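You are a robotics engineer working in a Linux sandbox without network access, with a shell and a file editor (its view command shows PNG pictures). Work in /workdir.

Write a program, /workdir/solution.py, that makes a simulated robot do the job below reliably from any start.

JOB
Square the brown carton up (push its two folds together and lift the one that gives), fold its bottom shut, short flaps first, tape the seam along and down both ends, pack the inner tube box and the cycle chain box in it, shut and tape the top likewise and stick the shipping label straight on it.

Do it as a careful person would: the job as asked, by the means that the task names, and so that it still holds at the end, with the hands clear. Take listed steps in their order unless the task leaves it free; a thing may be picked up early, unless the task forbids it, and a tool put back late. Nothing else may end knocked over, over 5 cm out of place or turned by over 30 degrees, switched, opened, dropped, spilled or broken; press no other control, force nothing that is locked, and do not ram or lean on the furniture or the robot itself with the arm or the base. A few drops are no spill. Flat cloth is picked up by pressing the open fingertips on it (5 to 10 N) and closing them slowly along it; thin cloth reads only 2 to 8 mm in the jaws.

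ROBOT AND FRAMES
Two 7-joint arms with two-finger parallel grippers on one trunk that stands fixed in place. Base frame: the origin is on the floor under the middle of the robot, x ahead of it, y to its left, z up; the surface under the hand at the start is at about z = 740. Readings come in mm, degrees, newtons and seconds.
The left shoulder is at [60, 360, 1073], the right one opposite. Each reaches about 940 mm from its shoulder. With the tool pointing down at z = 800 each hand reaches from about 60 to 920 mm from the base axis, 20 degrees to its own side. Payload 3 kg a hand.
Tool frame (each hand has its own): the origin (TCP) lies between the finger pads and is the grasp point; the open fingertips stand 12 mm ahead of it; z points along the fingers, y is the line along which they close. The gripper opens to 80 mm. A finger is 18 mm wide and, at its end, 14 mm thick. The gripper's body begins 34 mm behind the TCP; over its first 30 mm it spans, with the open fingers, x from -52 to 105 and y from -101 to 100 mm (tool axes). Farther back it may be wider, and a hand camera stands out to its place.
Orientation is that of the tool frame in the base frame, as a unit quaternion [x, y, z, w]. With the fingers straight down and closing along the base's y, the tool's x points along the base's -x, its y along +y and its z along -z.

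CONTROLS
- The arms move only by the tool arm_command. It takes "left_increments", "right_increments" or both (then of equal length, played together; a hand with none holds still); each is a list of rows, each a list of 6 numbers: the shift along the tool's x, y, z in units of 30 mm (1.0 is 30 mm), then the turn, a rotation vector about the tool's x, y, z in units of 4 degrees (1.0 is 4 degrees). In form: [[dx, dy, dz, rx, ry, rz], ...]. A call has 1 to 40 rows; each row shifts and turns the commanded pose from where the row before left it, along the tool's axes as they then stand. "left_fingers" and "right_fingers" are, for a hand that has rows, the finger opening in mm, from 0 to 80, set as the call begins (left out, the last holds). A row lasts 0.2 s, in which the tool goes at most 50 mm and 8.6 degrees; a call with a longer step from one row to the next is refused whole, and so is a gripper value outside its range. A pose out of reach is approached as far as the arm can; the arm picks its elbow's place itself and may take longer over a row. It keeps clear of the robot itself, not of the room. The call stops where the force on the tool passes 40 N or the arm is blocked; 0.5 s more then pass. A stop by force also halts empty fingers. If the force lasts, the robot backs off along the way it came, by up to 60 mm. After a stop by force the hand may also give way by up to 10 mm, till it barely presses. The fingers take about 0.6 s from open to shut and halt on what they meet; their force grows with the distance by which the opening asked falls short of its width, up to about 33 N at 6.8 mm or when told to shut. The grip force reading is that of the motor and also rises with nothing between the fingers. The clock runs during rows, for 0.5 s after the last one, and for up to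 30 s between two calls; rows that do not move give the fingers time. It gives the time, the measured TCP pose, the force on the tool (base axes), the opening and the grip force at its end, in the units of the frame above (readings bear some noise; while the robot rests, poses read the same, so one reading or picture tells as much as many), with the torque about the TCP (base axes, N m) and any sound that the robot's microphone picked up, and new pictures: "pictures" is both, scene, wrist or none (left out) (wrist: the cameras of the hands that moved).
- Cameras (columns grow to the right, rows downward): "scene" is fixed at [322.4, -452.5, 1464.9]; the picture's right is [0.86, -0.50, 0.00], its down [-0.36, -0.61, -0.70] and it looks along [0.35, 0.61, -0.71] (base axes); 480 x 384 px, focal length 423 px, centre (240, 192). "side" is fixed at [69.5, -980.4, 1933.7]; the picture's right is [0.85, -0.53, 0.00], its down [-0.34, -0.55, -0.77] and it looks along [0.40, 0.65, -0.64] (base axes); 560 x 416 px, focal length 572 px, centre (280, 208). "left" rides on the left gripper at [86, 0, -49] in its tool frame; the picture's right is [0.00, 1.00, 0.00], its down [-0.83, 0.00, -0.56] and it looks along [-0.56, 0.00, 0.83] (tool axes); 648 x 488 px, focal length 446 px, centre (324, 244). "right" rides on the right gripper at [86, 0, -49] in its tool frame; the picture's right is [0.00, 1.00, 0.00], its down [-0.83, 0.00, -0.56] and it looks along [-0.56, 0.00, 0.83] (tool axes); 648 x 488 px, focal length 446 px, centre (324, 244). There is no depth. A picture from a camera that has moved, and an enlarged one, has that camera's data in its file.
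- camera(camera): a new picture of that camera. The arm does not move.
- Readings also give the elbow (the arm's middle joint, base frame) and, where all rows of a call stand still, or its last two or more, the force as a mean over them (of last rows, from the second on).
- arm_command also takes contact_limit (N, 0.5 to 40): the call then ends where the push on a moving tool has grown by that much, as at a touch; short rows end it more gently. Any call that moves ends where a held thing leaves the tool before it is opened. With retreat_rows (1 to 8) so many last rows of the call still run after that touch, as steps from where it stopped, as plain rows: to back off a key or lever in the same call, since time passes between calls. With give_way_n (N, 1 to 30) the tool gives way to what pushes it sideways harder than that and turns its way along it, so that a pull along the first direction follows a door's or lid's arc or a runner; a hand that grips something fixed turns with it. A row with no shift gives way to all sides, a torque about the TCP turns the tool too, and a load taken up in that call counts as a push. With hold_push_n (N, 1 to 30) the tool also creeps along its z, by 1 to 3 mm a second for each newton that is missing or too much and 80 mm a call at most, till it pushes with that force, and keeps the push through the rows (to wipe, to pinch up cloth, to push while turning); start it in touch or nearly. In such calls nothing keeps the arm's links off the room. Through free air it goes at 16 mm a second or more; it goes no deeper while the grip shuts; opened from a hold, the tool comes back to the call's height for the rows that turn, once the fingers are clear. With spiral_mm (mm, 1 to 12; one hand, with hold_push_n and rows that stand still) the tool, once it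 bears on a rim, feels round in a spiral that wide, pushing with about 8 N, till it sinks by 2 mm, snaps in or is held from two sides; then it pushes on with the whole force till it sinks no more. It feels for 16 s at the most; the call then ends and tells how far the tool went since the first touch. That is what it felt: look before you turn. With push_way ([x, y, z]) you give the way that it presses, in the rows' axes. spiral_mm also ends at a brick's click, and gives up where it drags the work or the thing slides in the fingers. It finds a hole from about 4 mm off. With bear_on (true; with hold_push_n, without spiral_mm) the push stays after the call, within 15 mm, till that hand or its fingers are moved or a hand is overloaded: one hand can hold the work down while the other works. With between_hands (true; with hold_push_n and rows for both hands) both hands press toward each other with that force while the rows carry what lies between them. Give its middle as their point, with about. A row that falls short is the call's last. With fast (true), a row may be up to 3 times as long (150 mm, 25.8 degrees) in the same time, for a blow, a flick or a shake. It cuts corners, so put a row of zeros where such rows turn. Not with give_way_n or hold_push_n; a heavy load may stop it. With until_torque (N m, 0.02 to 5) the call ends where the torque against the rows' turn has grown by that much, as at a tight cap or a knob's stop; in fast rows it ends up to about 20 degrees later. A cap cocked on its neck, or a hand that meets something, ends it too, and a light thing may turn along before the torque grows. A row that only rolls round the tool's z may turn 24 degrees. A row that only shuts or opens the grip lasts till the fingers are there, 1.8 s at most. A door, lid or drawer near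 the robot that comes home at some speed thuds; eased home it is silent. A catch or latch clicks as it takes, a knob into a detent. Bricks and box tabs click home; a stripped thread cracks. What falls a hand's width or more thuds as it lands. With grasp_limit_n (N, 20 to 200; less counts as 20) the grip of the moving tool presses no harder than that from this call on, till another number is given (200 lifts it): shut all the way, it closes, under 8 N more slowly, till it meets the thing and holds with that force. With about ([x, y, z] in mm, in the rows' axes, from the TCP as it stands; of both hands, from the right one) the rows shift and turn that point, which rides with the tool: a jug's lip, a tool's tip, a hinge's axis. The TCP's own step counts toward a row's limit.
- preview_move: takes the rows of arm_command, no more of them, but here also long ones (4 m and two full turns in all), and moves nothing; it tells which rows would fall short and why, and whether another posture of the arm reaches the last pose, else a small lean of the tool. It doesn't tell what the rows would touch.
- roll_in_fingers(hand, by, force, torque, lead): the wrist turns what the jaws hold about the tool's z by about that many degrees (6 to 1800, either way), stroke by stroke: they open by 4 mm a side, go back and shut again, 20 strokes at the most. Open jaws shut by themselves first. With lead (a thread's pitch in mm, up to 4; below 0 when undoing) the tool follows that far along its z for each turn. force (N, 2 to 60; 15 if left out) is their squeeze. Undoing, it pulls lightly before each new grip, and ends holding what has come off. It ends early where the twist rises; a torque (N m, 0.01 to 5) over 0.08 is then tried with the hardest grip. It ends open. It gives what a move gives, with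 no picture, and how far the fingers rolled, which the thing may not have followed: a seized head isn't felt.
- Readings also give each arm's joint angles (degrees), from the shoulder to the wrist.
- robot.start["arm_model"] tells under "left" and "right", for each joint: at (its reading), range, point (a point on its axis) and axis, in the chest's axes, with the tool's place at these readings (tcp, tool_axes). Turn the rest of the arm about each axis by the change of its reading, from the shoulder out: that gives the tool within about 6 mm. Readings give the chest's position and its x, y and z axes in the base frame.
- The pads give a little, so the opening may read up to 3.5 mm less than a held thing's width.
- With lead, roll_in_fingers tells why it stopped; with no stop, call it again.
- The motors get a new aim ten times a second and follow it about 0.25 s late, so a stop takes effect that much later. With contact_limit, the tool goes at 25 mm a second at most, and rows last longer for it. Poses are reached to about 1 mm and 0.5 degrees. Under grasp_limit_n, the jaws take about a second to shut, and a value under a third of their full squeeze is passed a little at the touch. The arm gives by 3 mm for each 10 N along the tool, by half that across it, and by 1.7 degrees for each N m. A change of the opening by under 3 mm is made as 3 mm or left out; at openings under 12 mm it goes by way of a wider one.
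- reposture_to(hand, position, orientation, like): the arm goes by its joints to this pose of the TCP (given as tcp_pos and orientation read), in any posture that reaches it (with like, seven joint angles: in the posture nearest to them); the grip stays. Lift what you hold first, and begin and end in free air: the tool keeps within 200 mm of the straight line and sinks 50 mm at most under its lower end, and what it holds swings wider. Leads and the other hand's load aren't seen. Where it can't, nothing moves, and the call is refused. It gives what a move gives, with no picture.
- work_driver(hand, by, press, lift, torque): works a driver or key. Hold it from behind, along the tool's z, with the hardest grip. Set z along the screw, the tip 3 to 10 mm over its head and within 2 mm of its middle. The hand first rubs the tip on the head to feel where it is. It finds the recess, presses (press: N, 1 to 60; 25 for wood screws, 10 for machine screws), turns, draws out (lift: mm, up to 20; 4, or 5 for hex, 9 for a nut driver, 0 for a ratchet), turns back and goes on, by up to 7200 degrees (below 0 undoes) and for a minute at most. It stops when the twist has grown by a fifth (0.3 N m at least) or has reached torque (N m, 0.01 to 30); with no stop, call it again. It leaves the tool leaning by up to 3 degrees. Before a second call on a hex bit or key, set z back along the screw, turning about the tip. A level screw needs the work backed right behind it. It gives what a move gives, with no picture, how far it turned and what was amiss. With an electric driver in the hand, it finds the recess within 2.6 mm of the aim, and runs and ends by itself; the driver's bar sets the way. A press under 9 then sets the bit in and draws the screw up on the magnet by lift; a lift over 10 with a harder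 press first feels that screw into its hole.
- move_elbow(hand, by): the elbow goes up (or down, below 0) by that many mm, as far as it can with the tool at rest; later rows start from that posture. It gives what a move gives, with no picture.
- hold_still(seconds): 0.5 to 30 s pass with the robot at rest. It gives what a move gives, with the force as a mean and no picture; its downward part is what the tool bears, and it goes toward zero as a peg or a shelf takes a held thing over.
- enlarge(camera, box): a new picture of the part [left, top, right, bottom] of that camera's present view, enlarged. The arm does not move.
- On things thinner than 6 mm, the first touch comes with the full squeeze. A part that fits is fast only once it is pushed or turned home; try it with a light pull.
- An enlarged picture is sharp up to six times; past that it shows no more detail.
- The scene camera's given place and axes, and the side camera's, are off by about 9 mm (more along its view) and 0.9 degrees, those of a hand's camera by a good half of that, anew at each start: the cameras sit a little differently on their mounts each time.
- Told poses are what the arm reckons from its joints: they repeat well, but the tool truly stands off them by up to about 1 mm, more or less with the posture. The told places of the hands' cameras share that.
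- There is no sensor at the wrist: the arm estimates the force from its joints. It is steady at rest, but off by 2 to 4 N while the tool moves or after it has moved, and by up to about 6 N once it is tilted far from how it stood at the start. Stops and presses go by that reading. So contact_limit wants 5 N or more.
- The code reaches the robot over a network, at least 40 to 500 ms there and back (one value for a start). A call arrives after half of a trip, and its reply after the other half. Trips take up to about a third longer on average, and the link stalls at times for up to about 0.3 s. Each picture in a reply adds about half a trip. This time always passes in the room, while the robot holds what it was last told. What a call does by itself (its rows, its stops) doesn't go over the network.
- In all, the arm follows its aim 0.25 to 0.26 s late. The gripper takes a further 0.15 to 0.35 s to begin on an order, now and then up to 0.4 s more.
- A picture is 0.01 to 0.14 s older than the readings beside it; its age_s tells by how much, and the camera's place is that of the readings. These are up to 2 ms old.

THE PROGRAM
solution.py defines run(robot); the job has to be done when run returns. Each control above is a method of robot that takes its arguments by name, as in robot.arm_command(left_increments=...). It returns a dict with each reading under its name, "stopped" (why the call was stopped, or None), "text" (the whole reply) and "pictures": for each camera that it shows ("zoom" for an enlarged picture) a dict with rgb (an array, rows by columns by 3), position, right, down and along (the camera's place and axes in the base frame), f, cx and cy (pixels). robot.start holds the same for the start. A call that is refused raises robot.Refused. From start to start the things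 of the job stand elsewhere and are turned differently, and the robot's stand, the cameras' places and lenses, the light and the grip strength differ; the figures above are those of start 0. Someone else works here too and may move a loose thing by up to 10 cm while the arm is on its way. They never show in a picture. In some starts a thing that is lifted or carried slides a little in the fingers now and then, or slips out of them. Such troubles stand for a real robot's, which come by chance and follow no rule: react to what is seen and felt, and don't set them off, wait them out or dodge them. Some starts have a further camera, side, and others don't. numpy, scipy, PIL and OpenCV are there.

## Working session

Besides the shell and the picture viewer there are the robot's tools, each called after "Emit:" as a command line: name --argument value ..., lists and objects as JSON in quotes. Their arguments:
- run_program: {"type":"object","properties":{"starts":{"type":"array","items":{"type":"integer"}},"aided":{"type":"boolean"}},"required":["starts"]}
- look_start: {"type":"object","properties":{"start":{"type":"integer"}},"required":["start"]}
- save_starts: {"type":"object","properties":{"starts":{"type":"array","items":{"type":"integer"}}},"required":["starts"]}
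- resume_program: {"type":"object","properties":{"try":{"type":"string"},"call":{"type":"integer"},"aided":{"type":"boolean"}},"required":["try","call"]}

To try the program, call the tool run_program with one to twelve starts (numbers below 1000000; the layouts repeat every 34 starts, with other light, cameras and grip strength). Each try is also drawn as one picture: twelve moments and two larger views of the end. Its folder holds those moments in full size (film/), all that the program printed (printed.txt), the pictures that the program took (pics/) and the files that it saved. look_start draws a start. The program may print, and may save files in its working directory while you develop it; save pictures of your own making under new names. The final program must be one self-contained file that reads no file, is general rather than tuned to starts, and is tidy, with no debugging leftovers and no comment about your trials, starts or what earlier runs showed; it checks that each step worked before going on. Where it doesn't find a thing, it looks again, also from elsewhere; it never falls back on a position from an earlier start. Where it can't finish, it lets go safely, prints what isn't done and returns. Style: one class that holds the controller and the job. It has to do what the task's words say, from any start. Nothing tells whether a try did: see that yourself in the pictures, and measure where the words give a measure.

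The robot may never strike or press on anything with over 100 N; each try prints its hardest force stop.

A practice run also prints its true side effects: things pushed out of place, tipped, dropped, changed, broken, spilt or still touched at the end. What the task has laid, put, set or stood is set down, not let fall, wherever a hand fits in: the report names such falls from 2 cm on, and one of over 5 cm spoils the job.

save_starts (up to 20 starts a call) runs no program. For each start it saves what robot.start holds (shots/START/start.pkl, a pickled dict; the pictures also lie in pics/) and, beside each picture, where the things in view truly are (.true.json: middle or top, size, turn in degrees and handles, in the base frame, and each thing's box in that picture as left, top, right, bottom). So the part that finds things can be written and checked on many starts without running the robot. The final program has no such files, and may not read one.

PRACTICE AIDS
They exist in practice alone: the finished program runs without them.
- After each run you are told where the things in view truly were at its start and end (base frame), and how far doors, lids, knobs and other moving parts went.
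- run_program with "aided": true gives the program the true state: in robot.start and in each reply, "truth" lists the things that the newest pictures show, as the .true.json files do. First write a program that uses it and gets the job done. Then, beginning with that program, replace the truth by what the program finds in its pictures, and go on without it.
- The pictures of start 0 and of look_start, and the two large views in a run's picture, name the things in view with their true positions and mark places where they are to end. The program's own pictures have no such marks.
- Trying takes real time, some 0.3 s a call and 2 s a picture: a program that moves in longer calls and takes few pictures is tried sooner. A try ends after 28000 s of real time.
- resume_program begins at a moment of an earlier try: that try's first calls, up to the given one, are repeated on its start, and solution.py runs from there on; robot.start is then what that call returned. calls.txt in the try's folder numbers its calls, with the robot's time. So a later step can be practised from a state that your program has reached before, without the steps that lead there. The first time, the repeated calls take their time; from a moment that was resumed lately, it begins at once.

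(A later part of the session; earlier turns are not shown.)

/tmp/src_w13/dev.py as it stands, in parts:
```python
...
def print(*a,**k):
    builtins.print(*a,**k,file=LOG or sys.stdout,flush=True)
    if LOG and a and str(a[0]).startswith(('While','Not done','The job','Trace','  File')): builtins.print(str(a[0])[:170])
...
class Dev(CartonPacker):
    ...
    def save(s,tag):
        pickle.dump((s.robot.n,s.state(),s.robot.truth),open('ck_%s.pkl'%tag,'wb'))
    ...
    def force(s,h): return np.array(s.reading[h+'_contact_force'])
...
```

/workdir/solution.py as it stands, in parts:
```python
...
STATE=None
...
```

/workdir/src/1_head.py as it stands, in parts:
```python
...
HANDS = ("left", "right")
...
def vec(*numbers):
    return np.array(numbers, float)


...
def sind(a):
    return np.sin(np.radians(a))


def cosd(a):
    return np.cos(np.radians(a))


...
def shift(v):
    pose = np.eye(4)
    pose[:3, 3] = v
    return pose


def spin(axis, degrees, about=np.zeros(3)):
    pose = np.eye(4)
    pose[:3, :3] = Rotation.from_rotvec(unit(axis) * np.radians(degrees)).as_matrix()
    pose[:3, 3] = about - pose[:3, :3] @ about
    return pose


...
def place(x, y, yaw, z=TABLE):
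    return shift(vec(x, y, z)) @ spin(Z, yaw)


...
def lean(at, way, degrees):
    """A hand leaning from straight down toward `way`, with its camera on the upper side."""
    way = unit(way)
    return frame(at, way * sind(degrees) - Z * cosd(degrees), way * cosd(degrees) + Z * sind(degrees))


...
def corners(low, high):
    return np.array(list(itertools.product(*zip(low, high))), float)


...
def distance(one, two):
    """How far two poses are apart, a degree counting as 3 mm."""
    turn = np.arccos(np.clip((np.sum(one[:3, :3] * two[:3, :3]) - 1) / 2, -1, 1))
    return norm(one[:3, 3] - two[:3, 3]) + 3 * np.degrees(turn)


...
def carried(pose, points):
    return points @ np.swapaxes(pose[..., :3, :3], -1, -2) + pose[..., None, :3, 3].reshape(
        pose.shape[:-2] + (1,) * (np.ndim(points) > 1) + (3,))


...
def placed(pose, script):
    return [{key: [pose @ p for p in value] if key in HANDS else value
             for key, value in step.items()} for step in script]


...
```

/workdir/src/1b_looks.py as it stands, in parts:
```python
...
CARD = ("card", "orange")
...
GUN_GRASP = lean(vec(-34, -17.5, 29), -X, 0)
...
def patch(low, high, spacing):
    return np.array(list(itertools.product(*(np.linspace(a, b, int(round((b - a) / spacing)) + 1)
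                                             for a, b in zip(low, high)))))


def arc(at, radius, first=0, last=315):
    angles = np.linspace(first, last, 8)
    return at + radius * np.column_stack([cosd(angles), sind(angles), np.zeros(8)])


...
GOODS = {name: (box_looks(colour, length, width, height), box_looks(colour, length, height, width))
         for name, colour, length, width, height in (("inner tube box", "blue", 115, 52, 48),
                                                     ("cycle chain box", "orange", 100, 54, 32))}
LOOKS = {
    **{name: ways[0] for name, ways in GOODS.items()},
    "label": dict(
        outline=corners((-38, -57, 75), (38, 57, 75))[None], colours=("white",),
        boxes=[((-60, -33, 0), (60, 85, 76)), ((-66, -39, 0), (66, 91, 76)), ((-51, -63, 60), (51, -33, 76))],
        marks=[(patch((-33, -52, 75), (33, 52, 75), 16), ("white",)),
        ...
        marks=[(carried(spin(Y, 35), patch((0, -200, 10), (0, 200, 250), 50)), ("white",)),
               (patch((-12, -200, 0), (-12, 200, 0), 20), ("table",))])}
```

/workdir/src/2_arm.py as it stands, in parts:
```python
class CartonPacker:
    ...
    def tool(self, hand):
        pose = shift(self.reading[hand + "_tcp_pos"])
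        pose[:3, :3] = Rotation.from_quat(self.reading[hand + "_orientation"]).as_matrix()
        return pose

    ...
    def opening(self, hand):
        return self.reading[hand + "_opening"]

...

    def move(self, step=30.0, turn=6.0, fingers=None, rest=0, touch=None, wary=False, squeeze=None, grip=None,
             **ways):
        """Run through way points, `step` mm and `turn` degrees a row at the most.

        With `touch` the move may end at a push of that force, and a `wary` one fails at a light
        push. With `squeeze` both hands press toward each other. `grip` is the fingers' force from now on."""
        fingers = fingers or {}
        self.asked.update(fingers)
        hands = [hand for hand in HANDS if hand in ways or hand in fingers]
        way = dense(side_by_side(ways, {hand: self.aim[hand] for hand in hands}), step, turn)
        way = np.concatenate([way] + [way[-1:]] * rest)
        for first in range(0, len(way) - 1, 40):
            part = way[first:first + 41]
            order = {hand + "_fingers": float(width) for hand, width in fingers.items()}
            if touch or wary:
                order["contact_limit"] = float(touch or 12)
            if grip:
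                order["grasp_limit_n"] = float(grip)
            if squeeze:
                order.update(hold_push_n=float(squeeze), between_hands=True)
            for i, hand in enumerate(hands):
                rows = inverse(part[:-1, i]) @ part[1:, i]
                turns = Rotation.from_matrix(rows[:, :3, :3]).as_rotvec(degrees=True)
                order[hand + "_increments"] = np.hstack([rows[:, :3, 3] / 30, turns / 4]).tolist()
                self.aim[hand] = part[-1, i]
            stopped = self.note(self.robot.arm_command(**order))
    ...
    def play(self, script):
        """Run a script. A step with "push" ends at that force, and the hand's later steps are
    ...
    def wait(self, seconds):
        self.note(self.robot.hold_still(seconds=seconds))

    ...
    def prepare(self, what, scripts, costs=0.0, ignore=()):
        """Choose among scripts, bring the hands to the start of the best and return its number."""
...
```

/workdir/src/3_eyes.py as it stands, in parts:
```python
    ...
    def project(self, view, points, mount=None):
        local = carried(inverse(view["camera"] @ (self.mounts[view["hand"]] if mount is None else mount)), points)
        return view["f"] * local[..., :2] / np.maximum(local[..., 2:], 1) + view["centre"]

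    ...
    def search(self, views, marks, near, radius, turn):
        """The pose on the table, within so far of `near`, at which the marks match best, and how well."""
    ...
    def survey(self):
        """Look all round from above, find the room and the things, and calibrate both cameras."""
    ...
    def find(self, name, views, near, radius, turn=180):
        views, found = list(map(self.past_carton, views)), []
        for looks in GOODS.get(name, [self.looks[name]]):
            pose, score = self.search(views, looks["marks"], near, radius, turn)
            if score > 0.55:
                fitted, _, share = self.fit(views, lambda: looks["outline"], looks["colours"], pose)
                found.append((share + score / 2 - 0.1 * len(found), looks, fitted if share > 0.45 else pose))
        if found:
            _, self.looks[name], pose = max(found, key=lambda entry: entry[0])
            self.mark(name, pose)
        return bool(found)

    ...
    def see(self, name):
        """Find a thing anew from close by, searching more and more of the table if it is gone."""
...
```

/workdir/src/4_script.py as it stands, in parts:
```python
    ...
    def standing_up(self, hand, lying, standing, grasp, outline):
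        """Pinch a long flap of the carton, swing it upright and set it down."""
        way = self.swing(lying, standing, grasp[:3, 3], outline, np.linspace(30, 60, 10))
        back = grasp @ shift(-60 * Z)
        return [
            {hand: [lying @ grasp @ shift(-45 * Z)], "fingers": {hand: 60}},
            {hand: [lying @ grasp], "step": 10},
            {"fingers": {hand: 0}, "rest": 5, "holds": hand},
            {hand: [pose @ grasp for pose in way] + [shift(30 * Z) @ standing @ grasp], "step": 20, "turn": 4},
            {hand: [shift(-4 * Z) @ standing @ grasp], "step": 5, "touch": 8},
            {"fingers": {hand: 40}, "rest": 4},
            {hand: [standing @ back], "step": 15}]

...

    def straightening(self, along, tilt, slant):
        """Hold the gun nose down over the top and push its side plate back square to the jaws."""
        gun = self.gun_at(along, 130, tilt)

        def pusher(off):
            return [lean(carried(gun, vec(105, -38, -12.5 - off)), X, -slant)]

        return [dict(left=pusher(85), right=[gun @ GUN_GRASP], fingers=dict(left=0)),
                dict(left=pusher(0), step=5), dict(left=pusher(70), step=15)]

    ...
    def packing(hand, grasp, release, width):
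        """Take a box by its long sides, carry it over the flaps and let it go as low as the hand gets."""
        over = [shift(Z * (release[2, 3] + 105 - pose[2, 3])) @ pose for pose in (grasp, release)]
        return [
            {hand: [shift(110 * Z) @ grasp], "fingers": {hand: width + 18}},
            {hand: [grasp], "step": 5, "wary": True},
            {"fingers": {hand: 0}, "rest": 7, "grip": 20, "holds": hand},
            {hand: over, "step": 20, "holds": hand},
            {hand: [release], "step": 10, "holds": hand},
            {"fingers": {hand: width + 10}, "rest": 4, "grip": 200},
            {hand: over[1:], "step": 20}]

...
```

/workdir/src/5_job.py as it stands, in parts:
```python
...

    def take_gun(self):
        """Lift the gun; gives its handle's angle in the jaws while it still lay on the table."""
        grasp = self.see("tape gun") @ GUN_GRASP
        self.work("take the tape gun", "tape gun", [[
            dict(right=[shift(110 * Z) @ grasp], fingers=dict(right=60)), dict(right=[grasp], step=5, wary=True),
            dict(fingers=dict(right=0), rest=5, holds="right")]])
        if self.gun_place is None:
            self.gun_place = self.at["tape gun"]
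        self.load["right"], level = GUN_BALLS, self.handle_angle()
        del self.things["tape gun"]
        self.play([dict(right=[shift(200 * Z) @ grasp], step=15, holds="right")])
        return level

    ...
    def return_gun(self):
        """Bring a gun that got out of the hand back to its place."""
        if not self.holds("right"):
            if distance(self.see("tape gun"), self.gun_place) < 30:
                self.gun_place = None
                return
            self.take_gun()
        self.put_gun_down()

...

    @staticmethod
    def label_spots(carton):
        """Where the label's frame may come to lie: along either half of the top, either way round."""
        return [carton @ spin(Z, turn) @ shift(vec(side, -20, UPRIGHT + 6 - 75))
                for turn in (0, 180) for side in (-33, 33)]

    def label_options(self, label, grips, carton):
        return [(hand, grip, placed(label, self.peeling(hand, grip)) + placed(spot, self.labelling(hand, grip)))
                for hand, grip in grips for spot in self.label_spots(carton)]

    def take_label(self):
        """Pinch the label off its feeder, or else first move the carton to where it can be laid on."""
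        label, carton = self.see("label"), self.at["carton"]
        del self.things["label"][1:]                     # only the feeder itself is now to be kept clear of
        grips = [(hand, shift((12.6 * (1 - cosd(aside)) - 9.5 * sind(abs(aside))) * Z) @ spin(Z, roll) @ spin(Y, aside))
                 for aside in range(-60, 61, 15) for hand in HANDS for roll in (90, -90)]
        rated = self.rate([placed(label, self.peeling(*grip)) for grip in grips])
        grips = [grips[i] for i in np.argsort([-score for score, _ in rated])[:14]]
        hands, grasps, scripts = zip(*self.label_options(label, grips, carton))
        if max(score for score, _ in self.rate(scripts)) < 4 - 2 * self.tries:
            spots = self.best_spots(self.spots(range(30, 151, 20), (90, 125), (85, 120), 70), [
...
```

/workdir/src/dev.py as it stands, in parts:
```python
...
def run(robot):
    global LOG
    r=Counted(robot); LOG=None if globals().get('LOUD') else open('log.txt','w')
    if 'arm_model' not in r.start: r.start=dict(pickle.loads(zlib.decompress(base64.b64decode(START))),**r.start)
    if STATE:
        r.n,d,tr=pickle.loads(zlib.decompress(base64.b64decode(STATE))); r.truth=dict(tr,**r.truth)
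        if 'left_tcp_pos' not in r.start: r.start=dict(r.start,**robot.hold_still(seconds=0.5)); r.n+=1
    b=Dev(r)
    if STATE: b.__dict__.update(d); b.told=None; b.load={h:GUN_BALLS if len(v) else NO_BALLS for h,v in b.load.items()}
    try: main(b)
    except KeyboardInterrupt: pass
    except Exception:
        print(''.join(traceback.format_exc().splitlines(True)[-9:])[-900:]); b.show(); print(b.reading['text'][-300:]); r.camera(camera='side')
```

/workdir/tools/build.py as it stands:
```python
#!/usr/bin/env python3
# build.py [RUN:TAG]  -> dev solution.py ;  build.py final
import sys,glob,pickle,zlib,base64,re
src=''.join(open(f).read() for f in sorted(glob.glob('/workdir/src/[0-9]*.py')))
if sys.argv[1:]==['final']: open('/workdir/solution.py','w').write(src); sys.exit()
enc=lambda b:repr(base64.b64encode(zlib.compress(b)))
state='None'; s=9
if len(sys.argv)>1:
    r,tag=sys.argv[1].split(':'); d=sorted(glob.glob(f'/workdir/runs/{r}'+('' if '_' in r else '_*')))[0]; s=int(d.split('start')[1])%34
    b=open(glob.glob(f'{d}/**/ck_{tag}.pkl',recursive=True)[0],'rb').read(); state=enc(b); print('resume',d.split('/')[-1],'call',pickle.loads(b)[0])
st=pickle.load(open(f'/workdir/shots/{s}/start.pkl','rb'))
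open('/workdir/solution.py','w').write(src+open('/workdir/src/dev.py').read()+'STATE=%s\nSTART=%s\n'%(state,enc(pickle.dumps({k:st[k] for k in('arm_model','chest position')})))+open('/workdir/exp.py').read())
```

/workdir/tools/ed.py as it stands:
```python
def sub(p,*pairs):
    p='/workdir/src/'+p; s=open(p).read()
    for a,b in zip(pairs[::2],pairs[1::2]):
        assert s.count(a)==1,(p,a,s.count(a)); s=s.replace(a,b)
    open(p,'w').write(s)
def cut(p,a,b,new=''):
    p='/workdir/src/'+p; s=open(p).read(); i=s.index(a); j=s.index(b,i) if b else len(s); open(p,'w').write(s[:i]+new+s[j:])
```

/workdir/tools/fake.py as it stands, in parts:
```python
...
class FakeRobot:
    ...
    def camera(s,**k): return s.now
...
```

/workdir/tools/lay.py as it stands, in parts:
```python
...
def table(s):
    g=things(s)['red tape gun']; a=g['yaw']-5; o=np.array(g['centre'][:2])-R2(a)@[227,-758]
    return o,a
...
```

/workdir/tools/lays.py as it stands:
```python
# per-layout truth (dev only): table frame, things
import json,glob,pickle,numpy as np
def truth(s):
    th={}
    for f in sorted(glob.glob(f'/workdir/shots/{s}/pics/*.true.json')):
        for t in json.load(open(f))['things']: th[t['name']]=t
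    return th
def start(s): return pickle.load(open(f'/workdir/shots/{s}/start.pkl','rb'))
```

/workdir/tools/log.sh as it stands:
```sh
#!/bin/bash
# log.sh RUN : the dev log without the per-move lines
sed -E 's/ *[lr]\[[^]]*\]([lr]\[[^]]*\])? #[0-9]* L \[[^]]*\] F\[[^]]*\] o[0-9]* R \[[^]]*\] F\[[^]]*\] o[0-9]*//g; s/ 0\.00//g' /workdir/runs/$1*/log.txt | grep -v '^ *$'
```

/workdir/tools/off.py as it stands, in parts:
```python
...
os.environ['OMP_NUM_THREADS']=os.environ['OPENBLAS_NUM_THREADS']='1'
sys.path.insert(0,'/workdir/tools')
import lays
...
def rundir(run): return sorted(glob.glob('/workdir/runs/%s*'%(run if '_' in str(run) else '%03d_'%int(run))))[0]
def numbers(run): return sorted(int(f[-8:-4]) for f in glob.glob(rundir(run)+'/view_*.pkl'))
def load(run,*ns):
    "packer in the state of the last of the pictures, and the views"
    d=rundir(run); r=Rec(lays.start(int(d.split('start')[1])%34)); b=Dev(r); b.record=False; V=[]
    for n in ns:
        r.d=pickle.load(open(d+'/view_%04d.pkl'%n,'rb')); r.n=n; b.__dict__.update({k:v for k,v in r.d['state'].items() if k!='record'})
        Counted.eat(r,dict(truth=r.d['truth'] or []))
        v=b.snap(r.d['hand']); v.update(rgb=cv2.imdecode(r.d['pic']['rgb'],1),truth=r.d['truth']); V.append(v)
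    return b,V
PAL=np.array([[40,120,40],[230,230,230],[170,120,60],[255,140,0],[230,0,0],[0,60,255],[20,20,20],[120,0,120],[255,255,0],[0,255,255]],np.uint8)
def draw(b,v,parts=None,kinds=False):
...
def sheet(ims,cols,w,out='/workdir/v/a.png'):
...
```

View /workdir/v/a.png

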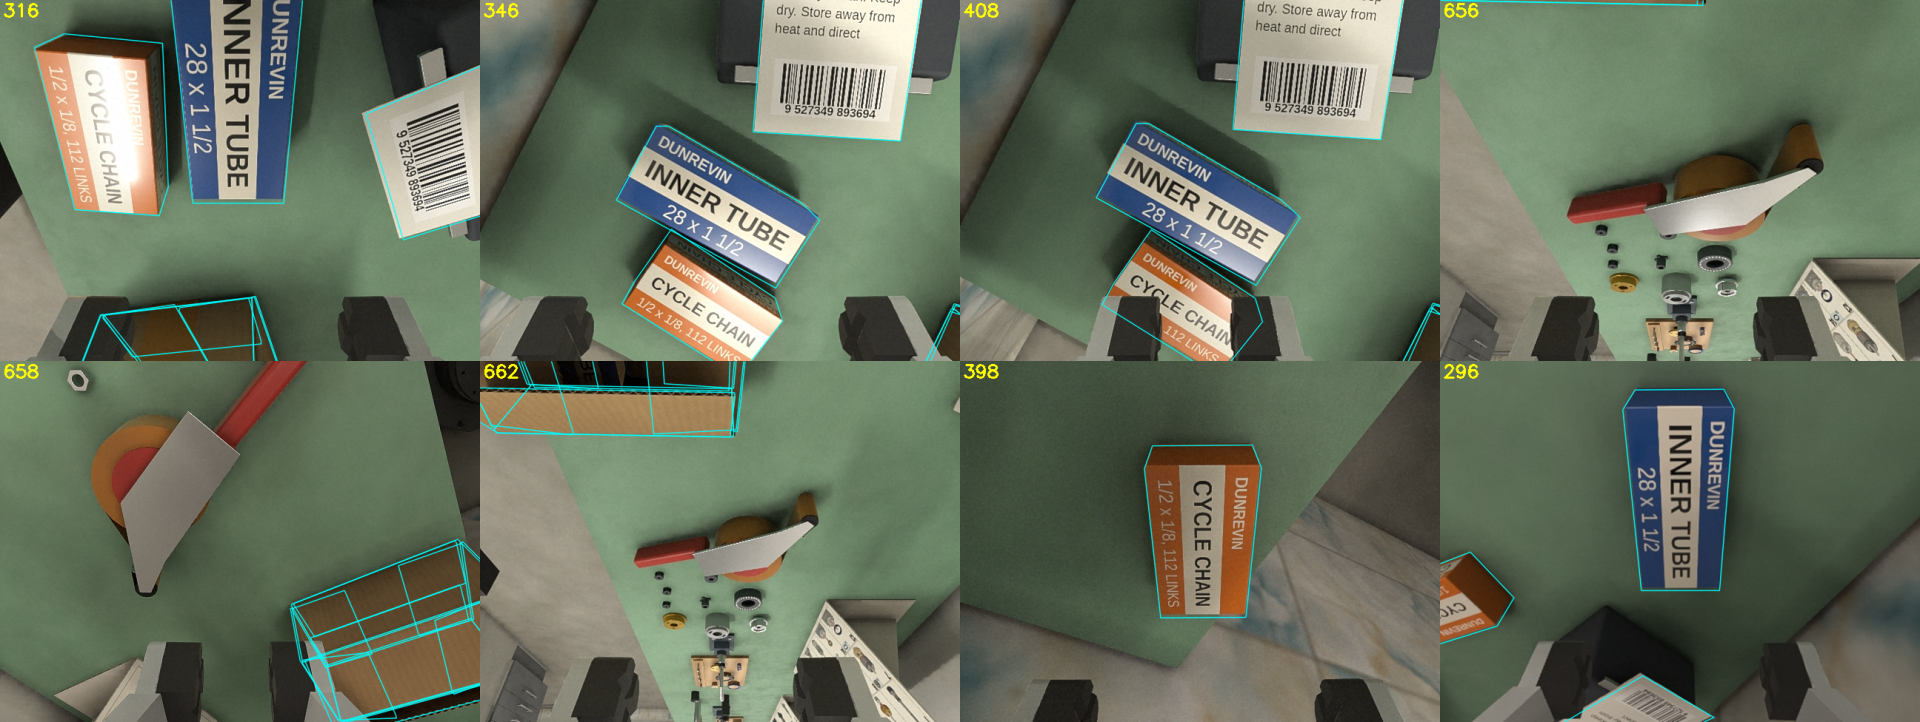

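```bash
cd /workdir && for f in $(grep -l "right hand): the held thing left" runs/0[89]*/log.txt runs/10*/log.txt); do r=$(basename $(dirname $f)); echo "--- $r"; tools/log.sh $r | grep -B2 -A4 "taping.*right hand): the held thing left\|gun back.*held thing left" | grep -o "!stop.*\|While.\{70\}\|<tape[^>]*>\|== putting.*" | cut -c1-130; done; python3 - <<'EOF'
import json,glob,pickle
d=pickle.load(open('/workdir/runs/102_start214/view_0658.pkl','rb'))
print([t for t in d['truth'] if 'gun' in t['name']])
d=pickle.load(open('/workdir/runs/102_start214/view_0637.pkl','rb')) if glob.glob('/workdir/runs/102_start214/view_0637.pkl') else None
print(d and [t for t in d['truth'] if 'gun' in t['name']])
EOF
```

```text
--- 081_start12
<tape  [3.8 2.7] -0.4>
!stop #271 L [ 523 -149 1220] F[1 0 0] o70 R [ 404 -549  895] F[ 0 -1  0] o0
While taping the bottom, a move fell short: stopped in row 9 (right hand): 
== putting the tape gun back #278 t606 cpu108
<tape  [2.5 3.2] 0.1>
<tape  [-0.6  2.1] 1.6>
<tape  [-3.4  0. ] -1.5>
!stop #497 L [ 280  450 1270] F[1 0 0] o44 R [ 406 -551  839] F[-1 -2  0] o0
While taping the bottom, a move fell short: stopped in row 6 (right hand): 
== putting the tape gun back #509 t1026 cpu131
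<tape  [2.2 2.4] -0.3>
--- 089_start35
--- 089_start51
<tape  [ 1.2 -0.6] -0.0>
!stop #183 L [554 -88 991] F[0 1 0] o44 R [ 521 -254  828] F[0 0 0] o0
While taping the bottom, a move fell short: stopped in row 5 (right hand): 
== putting the tape gun back #191 t482 cpu106
<tape  [ 0.9 -0.1] -0.1>
While taping the bottom, a move through the air was stopped: stopped (right
== putting the tape gun back #224 t543 cpu109
<tape  [ 1.  -0.1] 0.2>
<tape  [ 0.9 -3. ] -0.8>
While putting the tape gun back, the arms find no way to take the tape gun;
--- 091_start57
<tape  [ 2.9 -1.1] -1.4>
!stop #545 L [560 190 976] F[1 0 0] o70 R [ 624 -254  844] F[0 1 0] o0
While taping the top, a move fell short: stopped in row 10 (right hand): th
== putting the tape gun back #553 t1191 cpu211
<tape  [1.1 3.3] -0.5>
<tape  [ 1.5 -3.5] -0.0>
While putting the tape gun back, the tape gun is not where it was; looking 
--- 091_start95
<tape  [ 1.6 -0.6] 0.2>
!stop #294 L [ 364 -180 1168] F[ 1 -2  2] o70 R [ 332 -619  967] F[1 0 0] o0
While taping the bottom, a move fell short: stopped in row 14 (right hand):
== putting the tape gun back #301 t693 cpu156
<tape  [ 2.3 -1.3] -0.9>
<tape  [0.7 1.5] -0.4>
--- 098_start113
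!stop #442 L [720 137 837] F[ 2 -3  2] o36 R [514 -13 834] F[-3 -1  1] o36
While taping the top, a move fell short: stopped in row 26 (right hand): th
--- 098_start152
While taping the bottom, a move through the air was stopped: stopped (right
== putting the tape gun back #198 t464 cpu118
<tape  [2.3 1.8] 0.3>
<tape  [-0.6  2.4] 0.6>
<tape  [3.1 2.5] 0.2>
!stop #289 L [ 552  312 1053] F[1 0 0] o70 R [ 579 -196  810] F[0 1 1] o0
While taping the bottom, a move fell short: stopped in row 12 (right hand):
== putting the tape gun back #300 t666 cpu123
<tape  [-0.1  2.1] 1.2>
<tape  [ 1.5 -0. ] 0.3>
--- 101_start167
<tape  [ 1.6 -1.5] -0.4>
!stop #247 L [ 514  230 1050] F[2 0 2] o70 R [ 522 -254  789] F[2 0 3] o0
While taping the bottom, a move fell short: stopped in row 13 (right hand):
== putting the tape gun back #256 t567 cpu116
<tape  [ 1.5 -1.1] -1.2>
<tape  [ 1.5 -2.1] -1.1>
--- 102_start214
<tape  [0.  0.4] -1.1>
!stop #643 L [652 -83 991] F[1 0 0] o44 R [ 622 -251  902] F[-1  1  1] o0
While taping the top, a move fell short: stopped in row 10 (right hand): th
== putting the tape gun back #651 t1397 cpu180
<tape gun?>
<tape gun?>
<tape gun?>
<tape gun?>
[{'name': 'red tape gun', 'centre': [663.0, -314.0, 767.0], 'size': [307.0, 125.0, 58.0], 'yaw': 19.0, 'tilt': 176, 'foot_top_z': [728.0, 807.0], 'handles': [[569.0, -329.0, 761.0]]}]
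[{'name': 'red tape gun', 'centre': [655.0, -232.0, 769.0], 'size': [307.0, 125.0, 58.0], 'yaw': 5.0, 'tilt': 0, 'foot_top_z': [740.0, 798.0], 'handles': [[563.0, -257.0, 769.0]]}]
```

```bash
cd /workdir && python3 - <<'EOF'
import sys; sys.path.insert(0,'tools')
from off import *
run='102_start214'; last=None
for n in [k for k in numbers(run) if k>640]:
    d=pickle.load(open(rundir(run)+'/view_%04d.pkl'%n,'rb')); t=[t for t in d['truth'] or [] if 'gun' in t['name']]
    if t and (t[0]['centre'],t[0]['yaw'])!=last: last=t[0]['centre'],t[0]['yaw']; print(n,t[0]['centre'],t[0]['yaw'],t[0]['tilt'],t[0]['handles'])
ims=[]
for n,z in ((658,794),(658,772),(656,794),(656,772)):
    b,V=load(run,n); F=place(663,-314,19,z)
    g=np.stack(np.meshgrid(np.arange(-170,170,.5),np.arange(85,-85,-.5),[0]),-1)[:,:,0]
    at=b.project(V[0],carried(F,g.reshape(-1,3))).reshape(*g.shape[:2],2).astype(np.float32)
    im=cv2.remap(V[0]['rgb'] if z==794 else PAL[V[0]['kinds']],at,None,cv2.INTER_LINEAR)
    for x in range(-150,151,50): cv2.line(im,(2*(x+170),0),(2*(x+170),340),(0,255,255),1)
    for y in (-50,0,50): cv2.line(im,(0,2*(85-y)),(680,2*(85-y)),(0,255,255),1)
    ims.append(im)
sheet(ims,2,680)
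EOF
```

```text
642 [655.0, -232.0, 769.0] 4.0 0 [[563.0, -255.0, 769.0]]
656 [663.0, -313.0, 767.0] 19.0 175 [[569.0, -328.0, 761.0]]
658 [663.0, -314.0, 767.0] 19.0 176 [[569.0, -329.0, 761.0]]
662 [662.0, -311.0, 768.0] 19.0 174 [[568.0, -325.0, 761.0]]
664 [662.0, -313.0, 767.0] 19.0 176 [[568.0, -326.0, 761.0]]
674 [659.0, -308.0, 767.0] 18.0 176 [[565.0, -321.0, 761.0]]
676 [658.0, -307.0, 767.0] 18.0 176 [[564.0, -320.0, 761.0]]
679 [657.0, -305.0, 768.0] 18.0 174 [[563.0, -317.0, 761.0]]
683 [656.0, -305.0, 767.0] 18.0 176 [[562.0, -316.0, 761.0]]
687 [655.0, -303.0, 767.0] 17.0 176 [[560.0, -314.0, 761.0]]
689 [654.0, -301.0, 767.0] 17.0 174 [[560.0, -312.0, 761.0]]
695 [652.0, -298.0, 767.0] 17.0 175 [[558.0, -308.0, 761.0]]
697 [652.0, -299.0, 767.0] 17.0 176 [[557.0, -309.0, 761.0]]
702 [650.0, -295.0, 767.0] 16.0 176 [[555.0, -305.0, 761.0]]
704 [649.0, -295.0, 767.0] 16.0 176 [[555.0, -305.0, 761.0]]
714 [647.0, -291.0, 767.0] 16.0 176 [[552.0, -300.0, 761.0]]
716 [646.0, -291.0, 767.0] 15.0 176 [[552.0, -299.0, 761.0]]
720 [645.0, -289.0, 767.0] 15.0 176 [[551.0, -297.0, 761.0]]
724 [644.0, -286.0, 767.0] 15.0 175 [[549.0, -293.0, 761.0]]
728 [643.0, -286.0, 767.0] 15.0 176 [[548.0, -292.0, 761.0]]
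730 [642.0, -283.0, 768.0] 15.0 174 [[547.0, -290.0, 761.0]]
734 [641.0, -281.0, 768.0] 14.0 174 [[546.0, -287.0, 761.0]]
736 [641.0, -283.0, 767.0] 14.0 176 [[546.0, -289.0, 761.0]]
741 [639.0, -278.0, 768.0] 14.0 174 [[544.0, -284.0, 761.0]]
743 [639.0, -279.0, 767.0] 14.0 176 [[544.0, -284.0, 761.0]]
753 [636.0, -275.0, 767.0] 13.0 176 [[541.0, -279.0, 761.0]]
759 [635.0, -273.0, 767.0] 13.0 176 [[540.0, -276.0, 761.0]]
763 [634.0, -271.0, 767.0] 12.0 176 [[539.0, -274.0, 761.0]]
767 [632.0, -268.0, 767.0] 12.0 175 [[538.0, -271.0, 761.0]]
769 [632.0, -269.0, 767.0] 12.0 176 [[537.0, -271.0, 761.0]]
773 [631.0, -266.0, 767.0] 12.0 176 [[536.0, -268.0, 761.0]]
775 [631.0, -267.0, 767.0] 12.0 176 [[536.0, -269.0, 761.0]]
779 [630.0, -263.0, 768.0] 11.0 174 [[535.0, -264.0, 761.0]]
781 [630.0, -264.0, 767.0] 11.0 176 [[535.0, -266.0, 761.0]]
791 [627.0, -260.0, 767.0] 11.0 176 [[532.0, -260.0, 761.0]]
796 [626.0, -259.0, 767.0] 10.0 176 [[531.0, -258.0, 761.0]]
800 [625.0, -254.0, 768.0] 10.0 174 [[530.0, -254.0, 761.0]]
804 [624.0, -254.0, 767.0] 10.0 176 [[529.0, -252.0, 761.0]]
806 [624.0, -253.0, 767.0] 10.0 175 [[529.0, -251.0, 761.0]]
813 [622.0, -250.0, 767.0] 9.0 176 [[527.0, -247.0, 761.0]]
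815 [621.0, -248.0, 767.0] 9.0 175 [[526.0, -245.0, 761.0]]
831 [618.0, -242.0, 767.0] 8.0 175 [[523.0, -238.0, 761.0]]
837 [617.0, -241.0, 767.0] 8.0 176 [[522.0, -236.0, 761.0]]
841 [616.0, -237.0, 767.0] 8.0 175 [[521.0, -232.0, 761.0]]
845 [615.0, -236.0, 767.0] 7.0 175 [[520.0, -230.0, 761.0]]
847 [615.0, -234.0, 768.0] 7.0 174 [[520.0, -229.0, 761.0]]
852 [613.0, -233.0, 767.0] 7.0 176 [[518.0, -227.0, 761.0]]
854 [613.0, -231.0, 767.0] 7.0 176 [[518.0, -225.0, 761.0]]
858 [612.0, -229.0, 768.0] 6.0 174 [[517.0, -222.0, 761.0]]
860 [612.0, -230.0, 767.0] 6.0 176 [[517.0, -223.0, 761.0]]
870 [610.0, -226.0, 767.0] 6.0 176 [[515.0, -218.0, 761.0]]
872 [610.0, -225.0, 767.0] 6.0 176 [[515.0, -216.0, 761.0]]
877 [608.0, -223.0, 767.0] 5.0 176 [[514.0, -214.0, 761.0]]
879 [608.0, -220.0, 767.0] 5.0 174 [[514.0, -211.0, 761.0]]
883 [607.0, -220.0, 767.0] 5.0 176 [[513.0, -211.0, 761.0]]
885 [607.0, -218.0, 767.0] 5.0 174 [[513.0, -208.0, 761.0]]
891 [605.0, -215.0, 767.0] 4.0 175 [[511.0, -205.0, 761.0]]
893 [605.0, -216.0, 767.0] 4.0 176 [[511.0, -205.0, 761.0]]
897 [604.0, -212.0, 767.0] 4.0 175 [[510.0, -201.0, 761.0]]
899 [604.0, -213.0, 767.0] 4.0 176 [[510.0, -202.0, 761.0]]
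909 [602.0, -208.0, 767.0] 3.0 176 [[508.0, -196.0, 761.0]]
911 [602.0, -206.0, 767.0] 3.0 175 [[508.0, -194.0, 761.0]]
916 [601.0, -203.0, 768.0] 3.0 174 [[507.0, -190.0, 761.0]]
918 [600.0, -205.0, 767.0] 3.0 176 [[506.0, -191.0, 761.0]]
922 [600.0, -201.0, 767.0] 2.0 175 [[506.0, -187.0, 761.0]]
924 [599.0, -202.0, 767.0] 2.0 176 [[506.0, -188.0, 761.0]]
930 [598.0, -196.0, 767.0] 2.0 175 [[504.0, -182.0, 761.0]]
932 [598.0, -198.0, 767.0] 2.0 176 [[504.0, -183.0, 761.0]]
936 [597.0, -193.0, 768.0] 1.0 174 [[504.0, -178.0, 761.0]]
938 [597.0, -195.0, 767.0] 1.0 176 [[503.0, -180.0, 761.0]]
948 [595.0, -190.0, 767.0] 1.0 176 [[502.0, -174.0, 761.0]]
950 [595.0, -188.0, 767.0] 1.0 175 [[502.0, -172.0, 761.0]]
953 [594.0, -188.0, 767.0] 0.0 176 [[501.0, -171.0, 761.0]]
957 [594.0, -185.0, 767.0] 0.0 176 [[501.0, -168.0, 761.0]]
961 [593.0, -184.0, 767.0] 0.0 176 [[500.0, -166.0, 761.0]]
963 [593.0, -183.0, 767.0] 0.0 176 [[500.0, -165.0, 761.0]]
```

View /workdir/v/a.png

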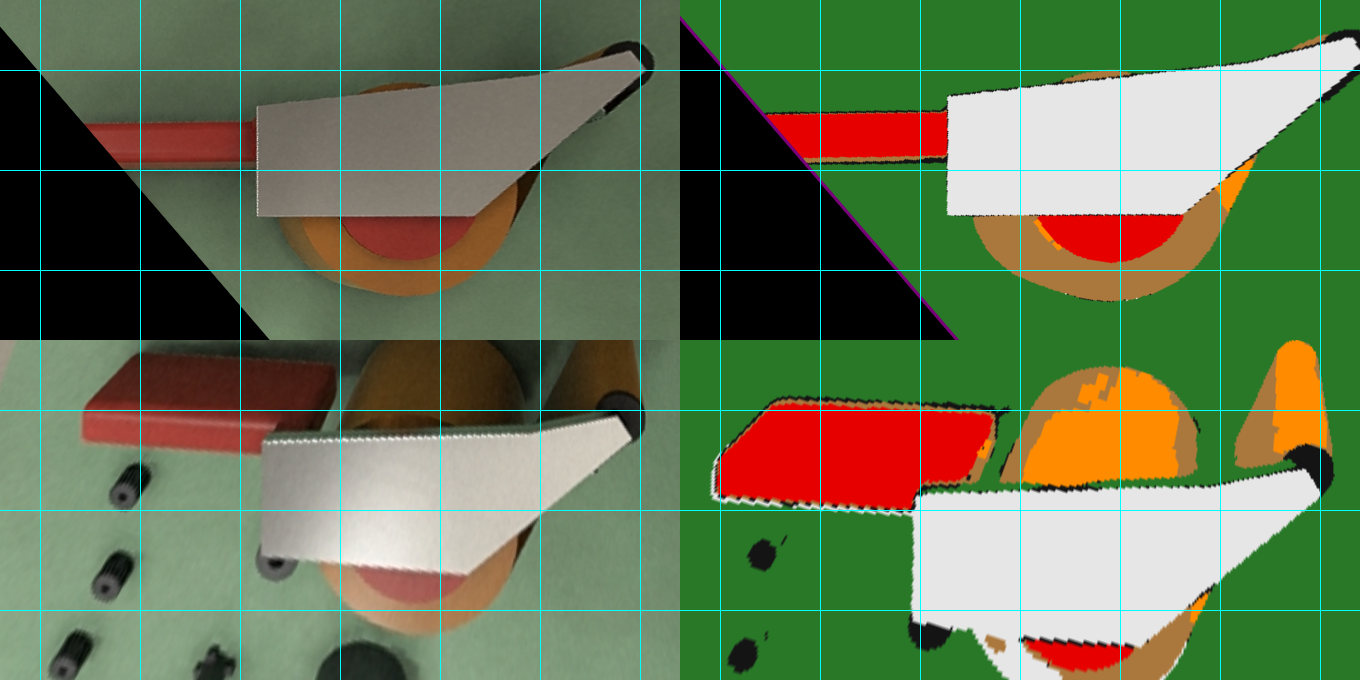

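```bash
cd /workdir && rm -rf /tmp/src_w15a && cp -r src /tmp/src_w15a && python3 - <<'EOF'
import sys; sys.path.insert(0,'tools')
from ed import *
sub('1b_looks.py',
'''               (patch((-12, -200, 0), (-12, 200, 0), 20), ("table",))])}
''','''               (patch((-12, -200, 0), (-12, 200, 0), 20), ("table",))])}
FLIPPED_GUN = dict(
    outline=corners((-153.5, 7.5, 7), (-45, 28, 33))[None], colours=("red",), boxes=[((-153, -63, 0), (153, 63, 64))],
    marks=[(patch((-146, 17, 32), (-56, 17, 32), 10), ("red",)),
           (np.vstack([patch((-30, -12, 54), (60, 24, 54), 18), patch((80, 34, 60), (110, 34, 60), 10)]), ("white",)),
           (arc(vec(34, -10, 50), 45, 215, 325), CARD)])
WAYS_UP = {**GOODS, "tape gun": (LOOKS["tape gun"], FLIPPED_GUN)}
''')
sub('3_eyes.py','GOODS.get(name, [self.looks[name]])','WAYS_UP.get(name, [LOOKS[name]])')
sub('2_arm.py','''squeeze=None, grip=None,
             **ways):''','''squeeze=None, grip=200,
             **ways):''',
'''`grip` is the fingers' force from now on."""''','''`grip` limits the fingers' force."""''',
'''            if grip:
''','''            if fingers:
''')
sub('4_script.py','''"rest": 4, "grip": 200},''','''"rest": 4},''',
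'''    def straightening(self, along, tilt, slant):''','''    @staticmethod
    def righting(hand, turn):
        """Raise the flipped gun by its handle's end, so that it swivels in the jaws till it hangs,
        turn it round and lay it down again, trailing its nose."""
        def at(angle, side, slant=0, up=0, ahead=0):
            return lean(vec(153 + ahead - 289 * cosd(angle), 17.5 * side, 289 * sind(angle) + up), -side * X, slant)

        grasp, top, release = at(4.4, 1), at(90, 1, up=45), at(5.8, -1)
        down = [at(a, -1, 35 * min(1, a / 60), *np.multiply((8, 50), max(0, a - 60) / 30)) for a in range(90, 19, -5)]
        return [
            {hand: [shift(110 * Z) @ grasp], "fingers": {hand: 70}},
            {hand: [grasp], "step": 5, "wary": True},
            {"fingers": {hand: 0}, "rest": 7, "grip": 20, "holds": hand},
            {hand: [at(a, 1) for a in range(10, 91, 5)] + [top], "step": 9, "holds": hand},
            {hand: [top @ spin(Z, turn), at(90, -1, 0, 45), at(90, -1, 35, 45, 50)], "step": 10},
            {hand: down + [release], "step": 7, "turn": 3},
            {"fingers": {hand: 60}, "rest": 4},
            {hand: [shift(110 * Z) @ release], "step": 20}]

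    def straightening(self, along, tilt, slant):''')
sub('5_job.py','''    def take_gun(self):
        """Lift the gun; gives its handle's angle in the jaws while it still lay on the table."""
        grasp = self.see("tape gun") @ GUN_GRASP
''','''    def see_gun(self):
        """Find the gun, and turn it over if it lies with its side plate up."""
        for _ in range(3):
            pose = self.see("tape gun")
            if self.looks["tape gun"] is not FLIPPED_GUN:
                return pose
            scripts = [placed(pose, self.righting(hand, turn)) for hand in HANDS for turn in (90, -90)]
            self.play(scripts[self.prepare("turn the tape gun over", scripts, ignore=("tape gun",))])
        raise RuntimeError("the tape gun does not stay the right way up")

    def take_gun(self):
        """Lift the gun; gives its handle's angle in the jaws while it still lay on the table."""
        grasp = self.see_gun() @ GUN_GRASP
''','''distance(self.see("tape gun"), self.gun_place)''','''distance(self.see_gun(), self.gun_place)''')
sub('dev.py','''    if STATE: b.__dict__.update(d);''','''    if STATE: b.__dict__.update(d); b.looks=dict(b.looks,**{'tape gun':WAYS_UP['tape gun'][len(b.looks['tape gun']['marks'])-2]});''')
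EOF
python3 - <<'EOF'
import sys; sys.path.insert(0,'/workdir/tools')
from off import *
ims=[]
for run,pairs in (('102_start214',((656,658),(662,664),(674,676),(695,697),(714,716),(930,932),(961,963),(631,633))),):
    for ns in pairs:
        ns=[min(numbers(run),key=lambda k:abs(k-n)) for n in ns]; b,V=load(run,*ns); near=b.at['tape gun']
        sc=[b.search(V,l['marks'],near,120,180)[1] for l in WAYS_UP['tape gun']]
        ok=b.find('tape gun',V,near,120); print(ns,np.array(sc)*100,ok,b.looks['tape gun'] is FLIPPED_GUN)
        ims.append(draw(b,V[1],[carried(b.at['tape gun'],b.looks['tape gun']['outline'])]))
sheet(ims,4,400)
EOF
```

```text
<tape  [8.9 3.3] 1.4>[656, 658] [17.3 91.8] True True
<tape  [4.1 3.7] 1.0>[662, 664] [21.5 94.8] True True
<tape  [23.5  0.7] -2.1>[674, 676] [32.9 63.2] True True
<tape  [ 1.7 -0.9] -1.1>[695, 697] [18.5 94.7] True True
<tape  [24.   3.9] -11.1>[714, 716] [36.3 77.2] True True
<tape  [ 1.4 -5.7] -3.1>[930, 932] [24.7 94.9] True True
<tape  [13.3  3.7] 0.7>[961, 963] [23.5 94.9] True True
<tape  [-0.2 -0.9] -0.1>[632, 632] [95.2 50.9] True False
```

```bash
cd /workdir && python3 - <<'EOF'
import sys; sys.path.insert(0,'/workdir/tools')
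from ed import *
sub('1b_looks.py','''    outline=corners((-153.5, 7.5, 7), (-45, 28, 33))[None], colours=("red",), boxes=[((-153, -63, 0), (153, 63, 64))],
''','''    outline=np.array([[(-42, -23, 53), (-42, 32, 53), (102, 48, 63), (66, -23, 61)],
                      [(66, -23, 61), (102, 48, 63), (141, 58, 66), (147, 49, 66)]], float),
    colours=("white",), boxes=[((-153, -63, 0), (153, 63, 66))],
''')
from off import *
ims=[]
for run,pairs in (('102_start214',((656,658),(662,664),(674,676),(695,697),(714,716),(930,932),(961,963),(936,938))),):
    for ns in pairs:
        ns=[min(numbers(run),key=lambda k:abs(k-n)) for n in ns]; b,V=load(run,*ns); near=b.at['tape gun']
        ok=b.find('tape gun',V,near,120); print(ns,ok,b.looks['tape gun'] is FLIPPED_GUN)
        ims.append(draw(b,V[1],[carried(b.at['tape gun'],b.looks['tape gun']['outline'])]))
sheet(ims,4,400)
EOF
```

```text
<tape  [-0.4 -0.1] 0.8>[656, 658] True True
<tape  [-0.3  0.6] 0.2>[662, 664] True True
<tape  [-1.1 -0.7] 0.1>[674, 676] True True
<tape  [0.4 2.3] 3.0>[695, 697] True True
<tape  [-7.7  1. ] 0.3>[714, 716] True True
<tape  [0.8 1.6] 0.4>[930, 932] True True
<tape  [-0.8  1.5] -0.7>[961, 963] True True
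<tape  [2.  2.9] 1.6>[936, 938] True True
```

View /workdir/v/a.png

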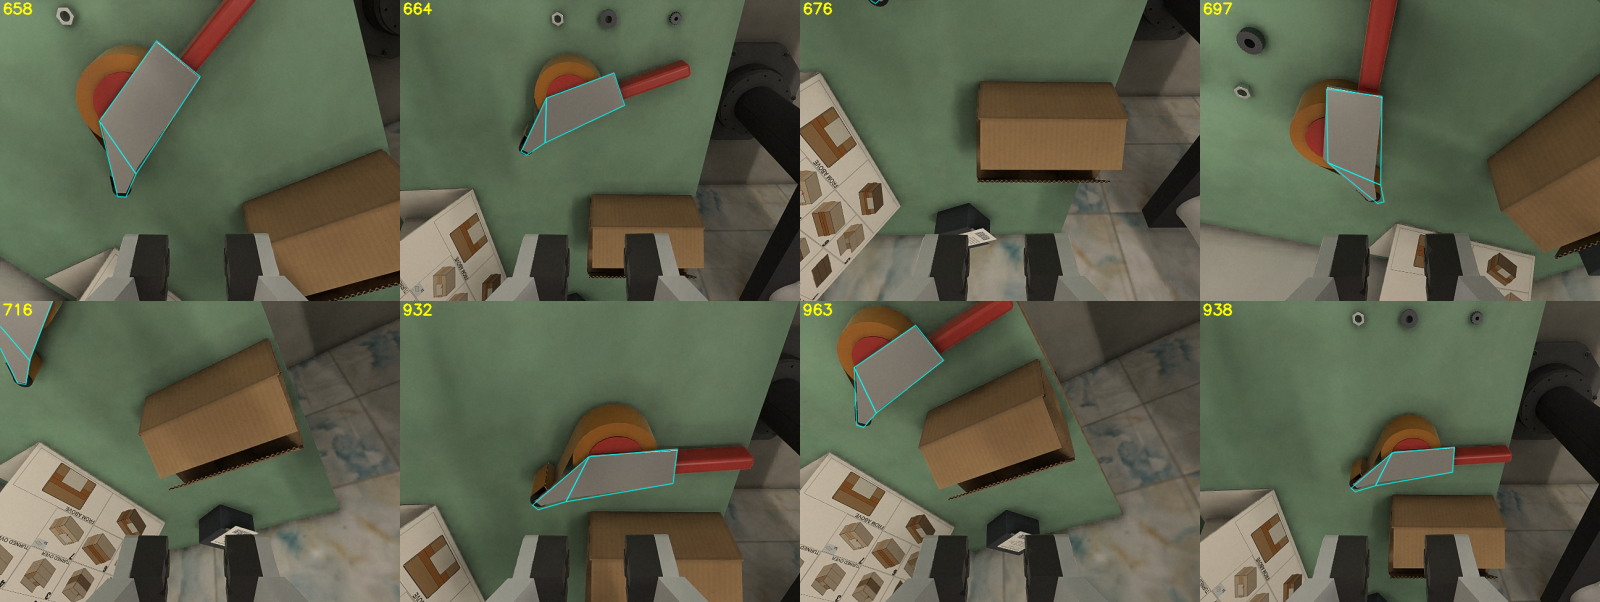

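```bash
cd /workdir && cp exp.py /tmp/exp_normal.py && cat > exp.py <<'EOF'
LOUD=True
def main(b):
    b.survey()
    mv=b.move
    def spy(**k):
        mv(**k); p=b.robot.camera(camera='side' if 'side' in b.robot.start['pictures'] else 'scene'); t=b.robot.truth.get('red tape gun',{})
        h='left' if 'left' in k else 'right'
        print('  ',b.robot.n,b.tool(h)[:3,3],b.force(h),'o%.1f g%.0f'%(b.opening(h),b.reading[h+'_finger_force']),t.get('n')==b.robot.n and (t['centre'],t['yaw'],t.get('tilt'),t['handles']))
    pose=b.see('tape gun'); b.gun_place=pose
    sc=[placed(pose@shift(vec(0,-35,4)),b.righting('right',t)) for t in (90,-90)]
    i=b.prepare('flip',sc,ignore=('tape gun',)); b.move=spy; b.play(sc[i]); b.wait(3); b.save('flipped')
    del b.move
    b.see('tape gun'); print(b.looks['tape gun'] is FLIPPED_GUN); b.move=spy
    b.return_gun(); del b.move; print(b.gun_place); b.see('tape gun')
EOF
python3 tools/build.py
```

```text
(no output)
```

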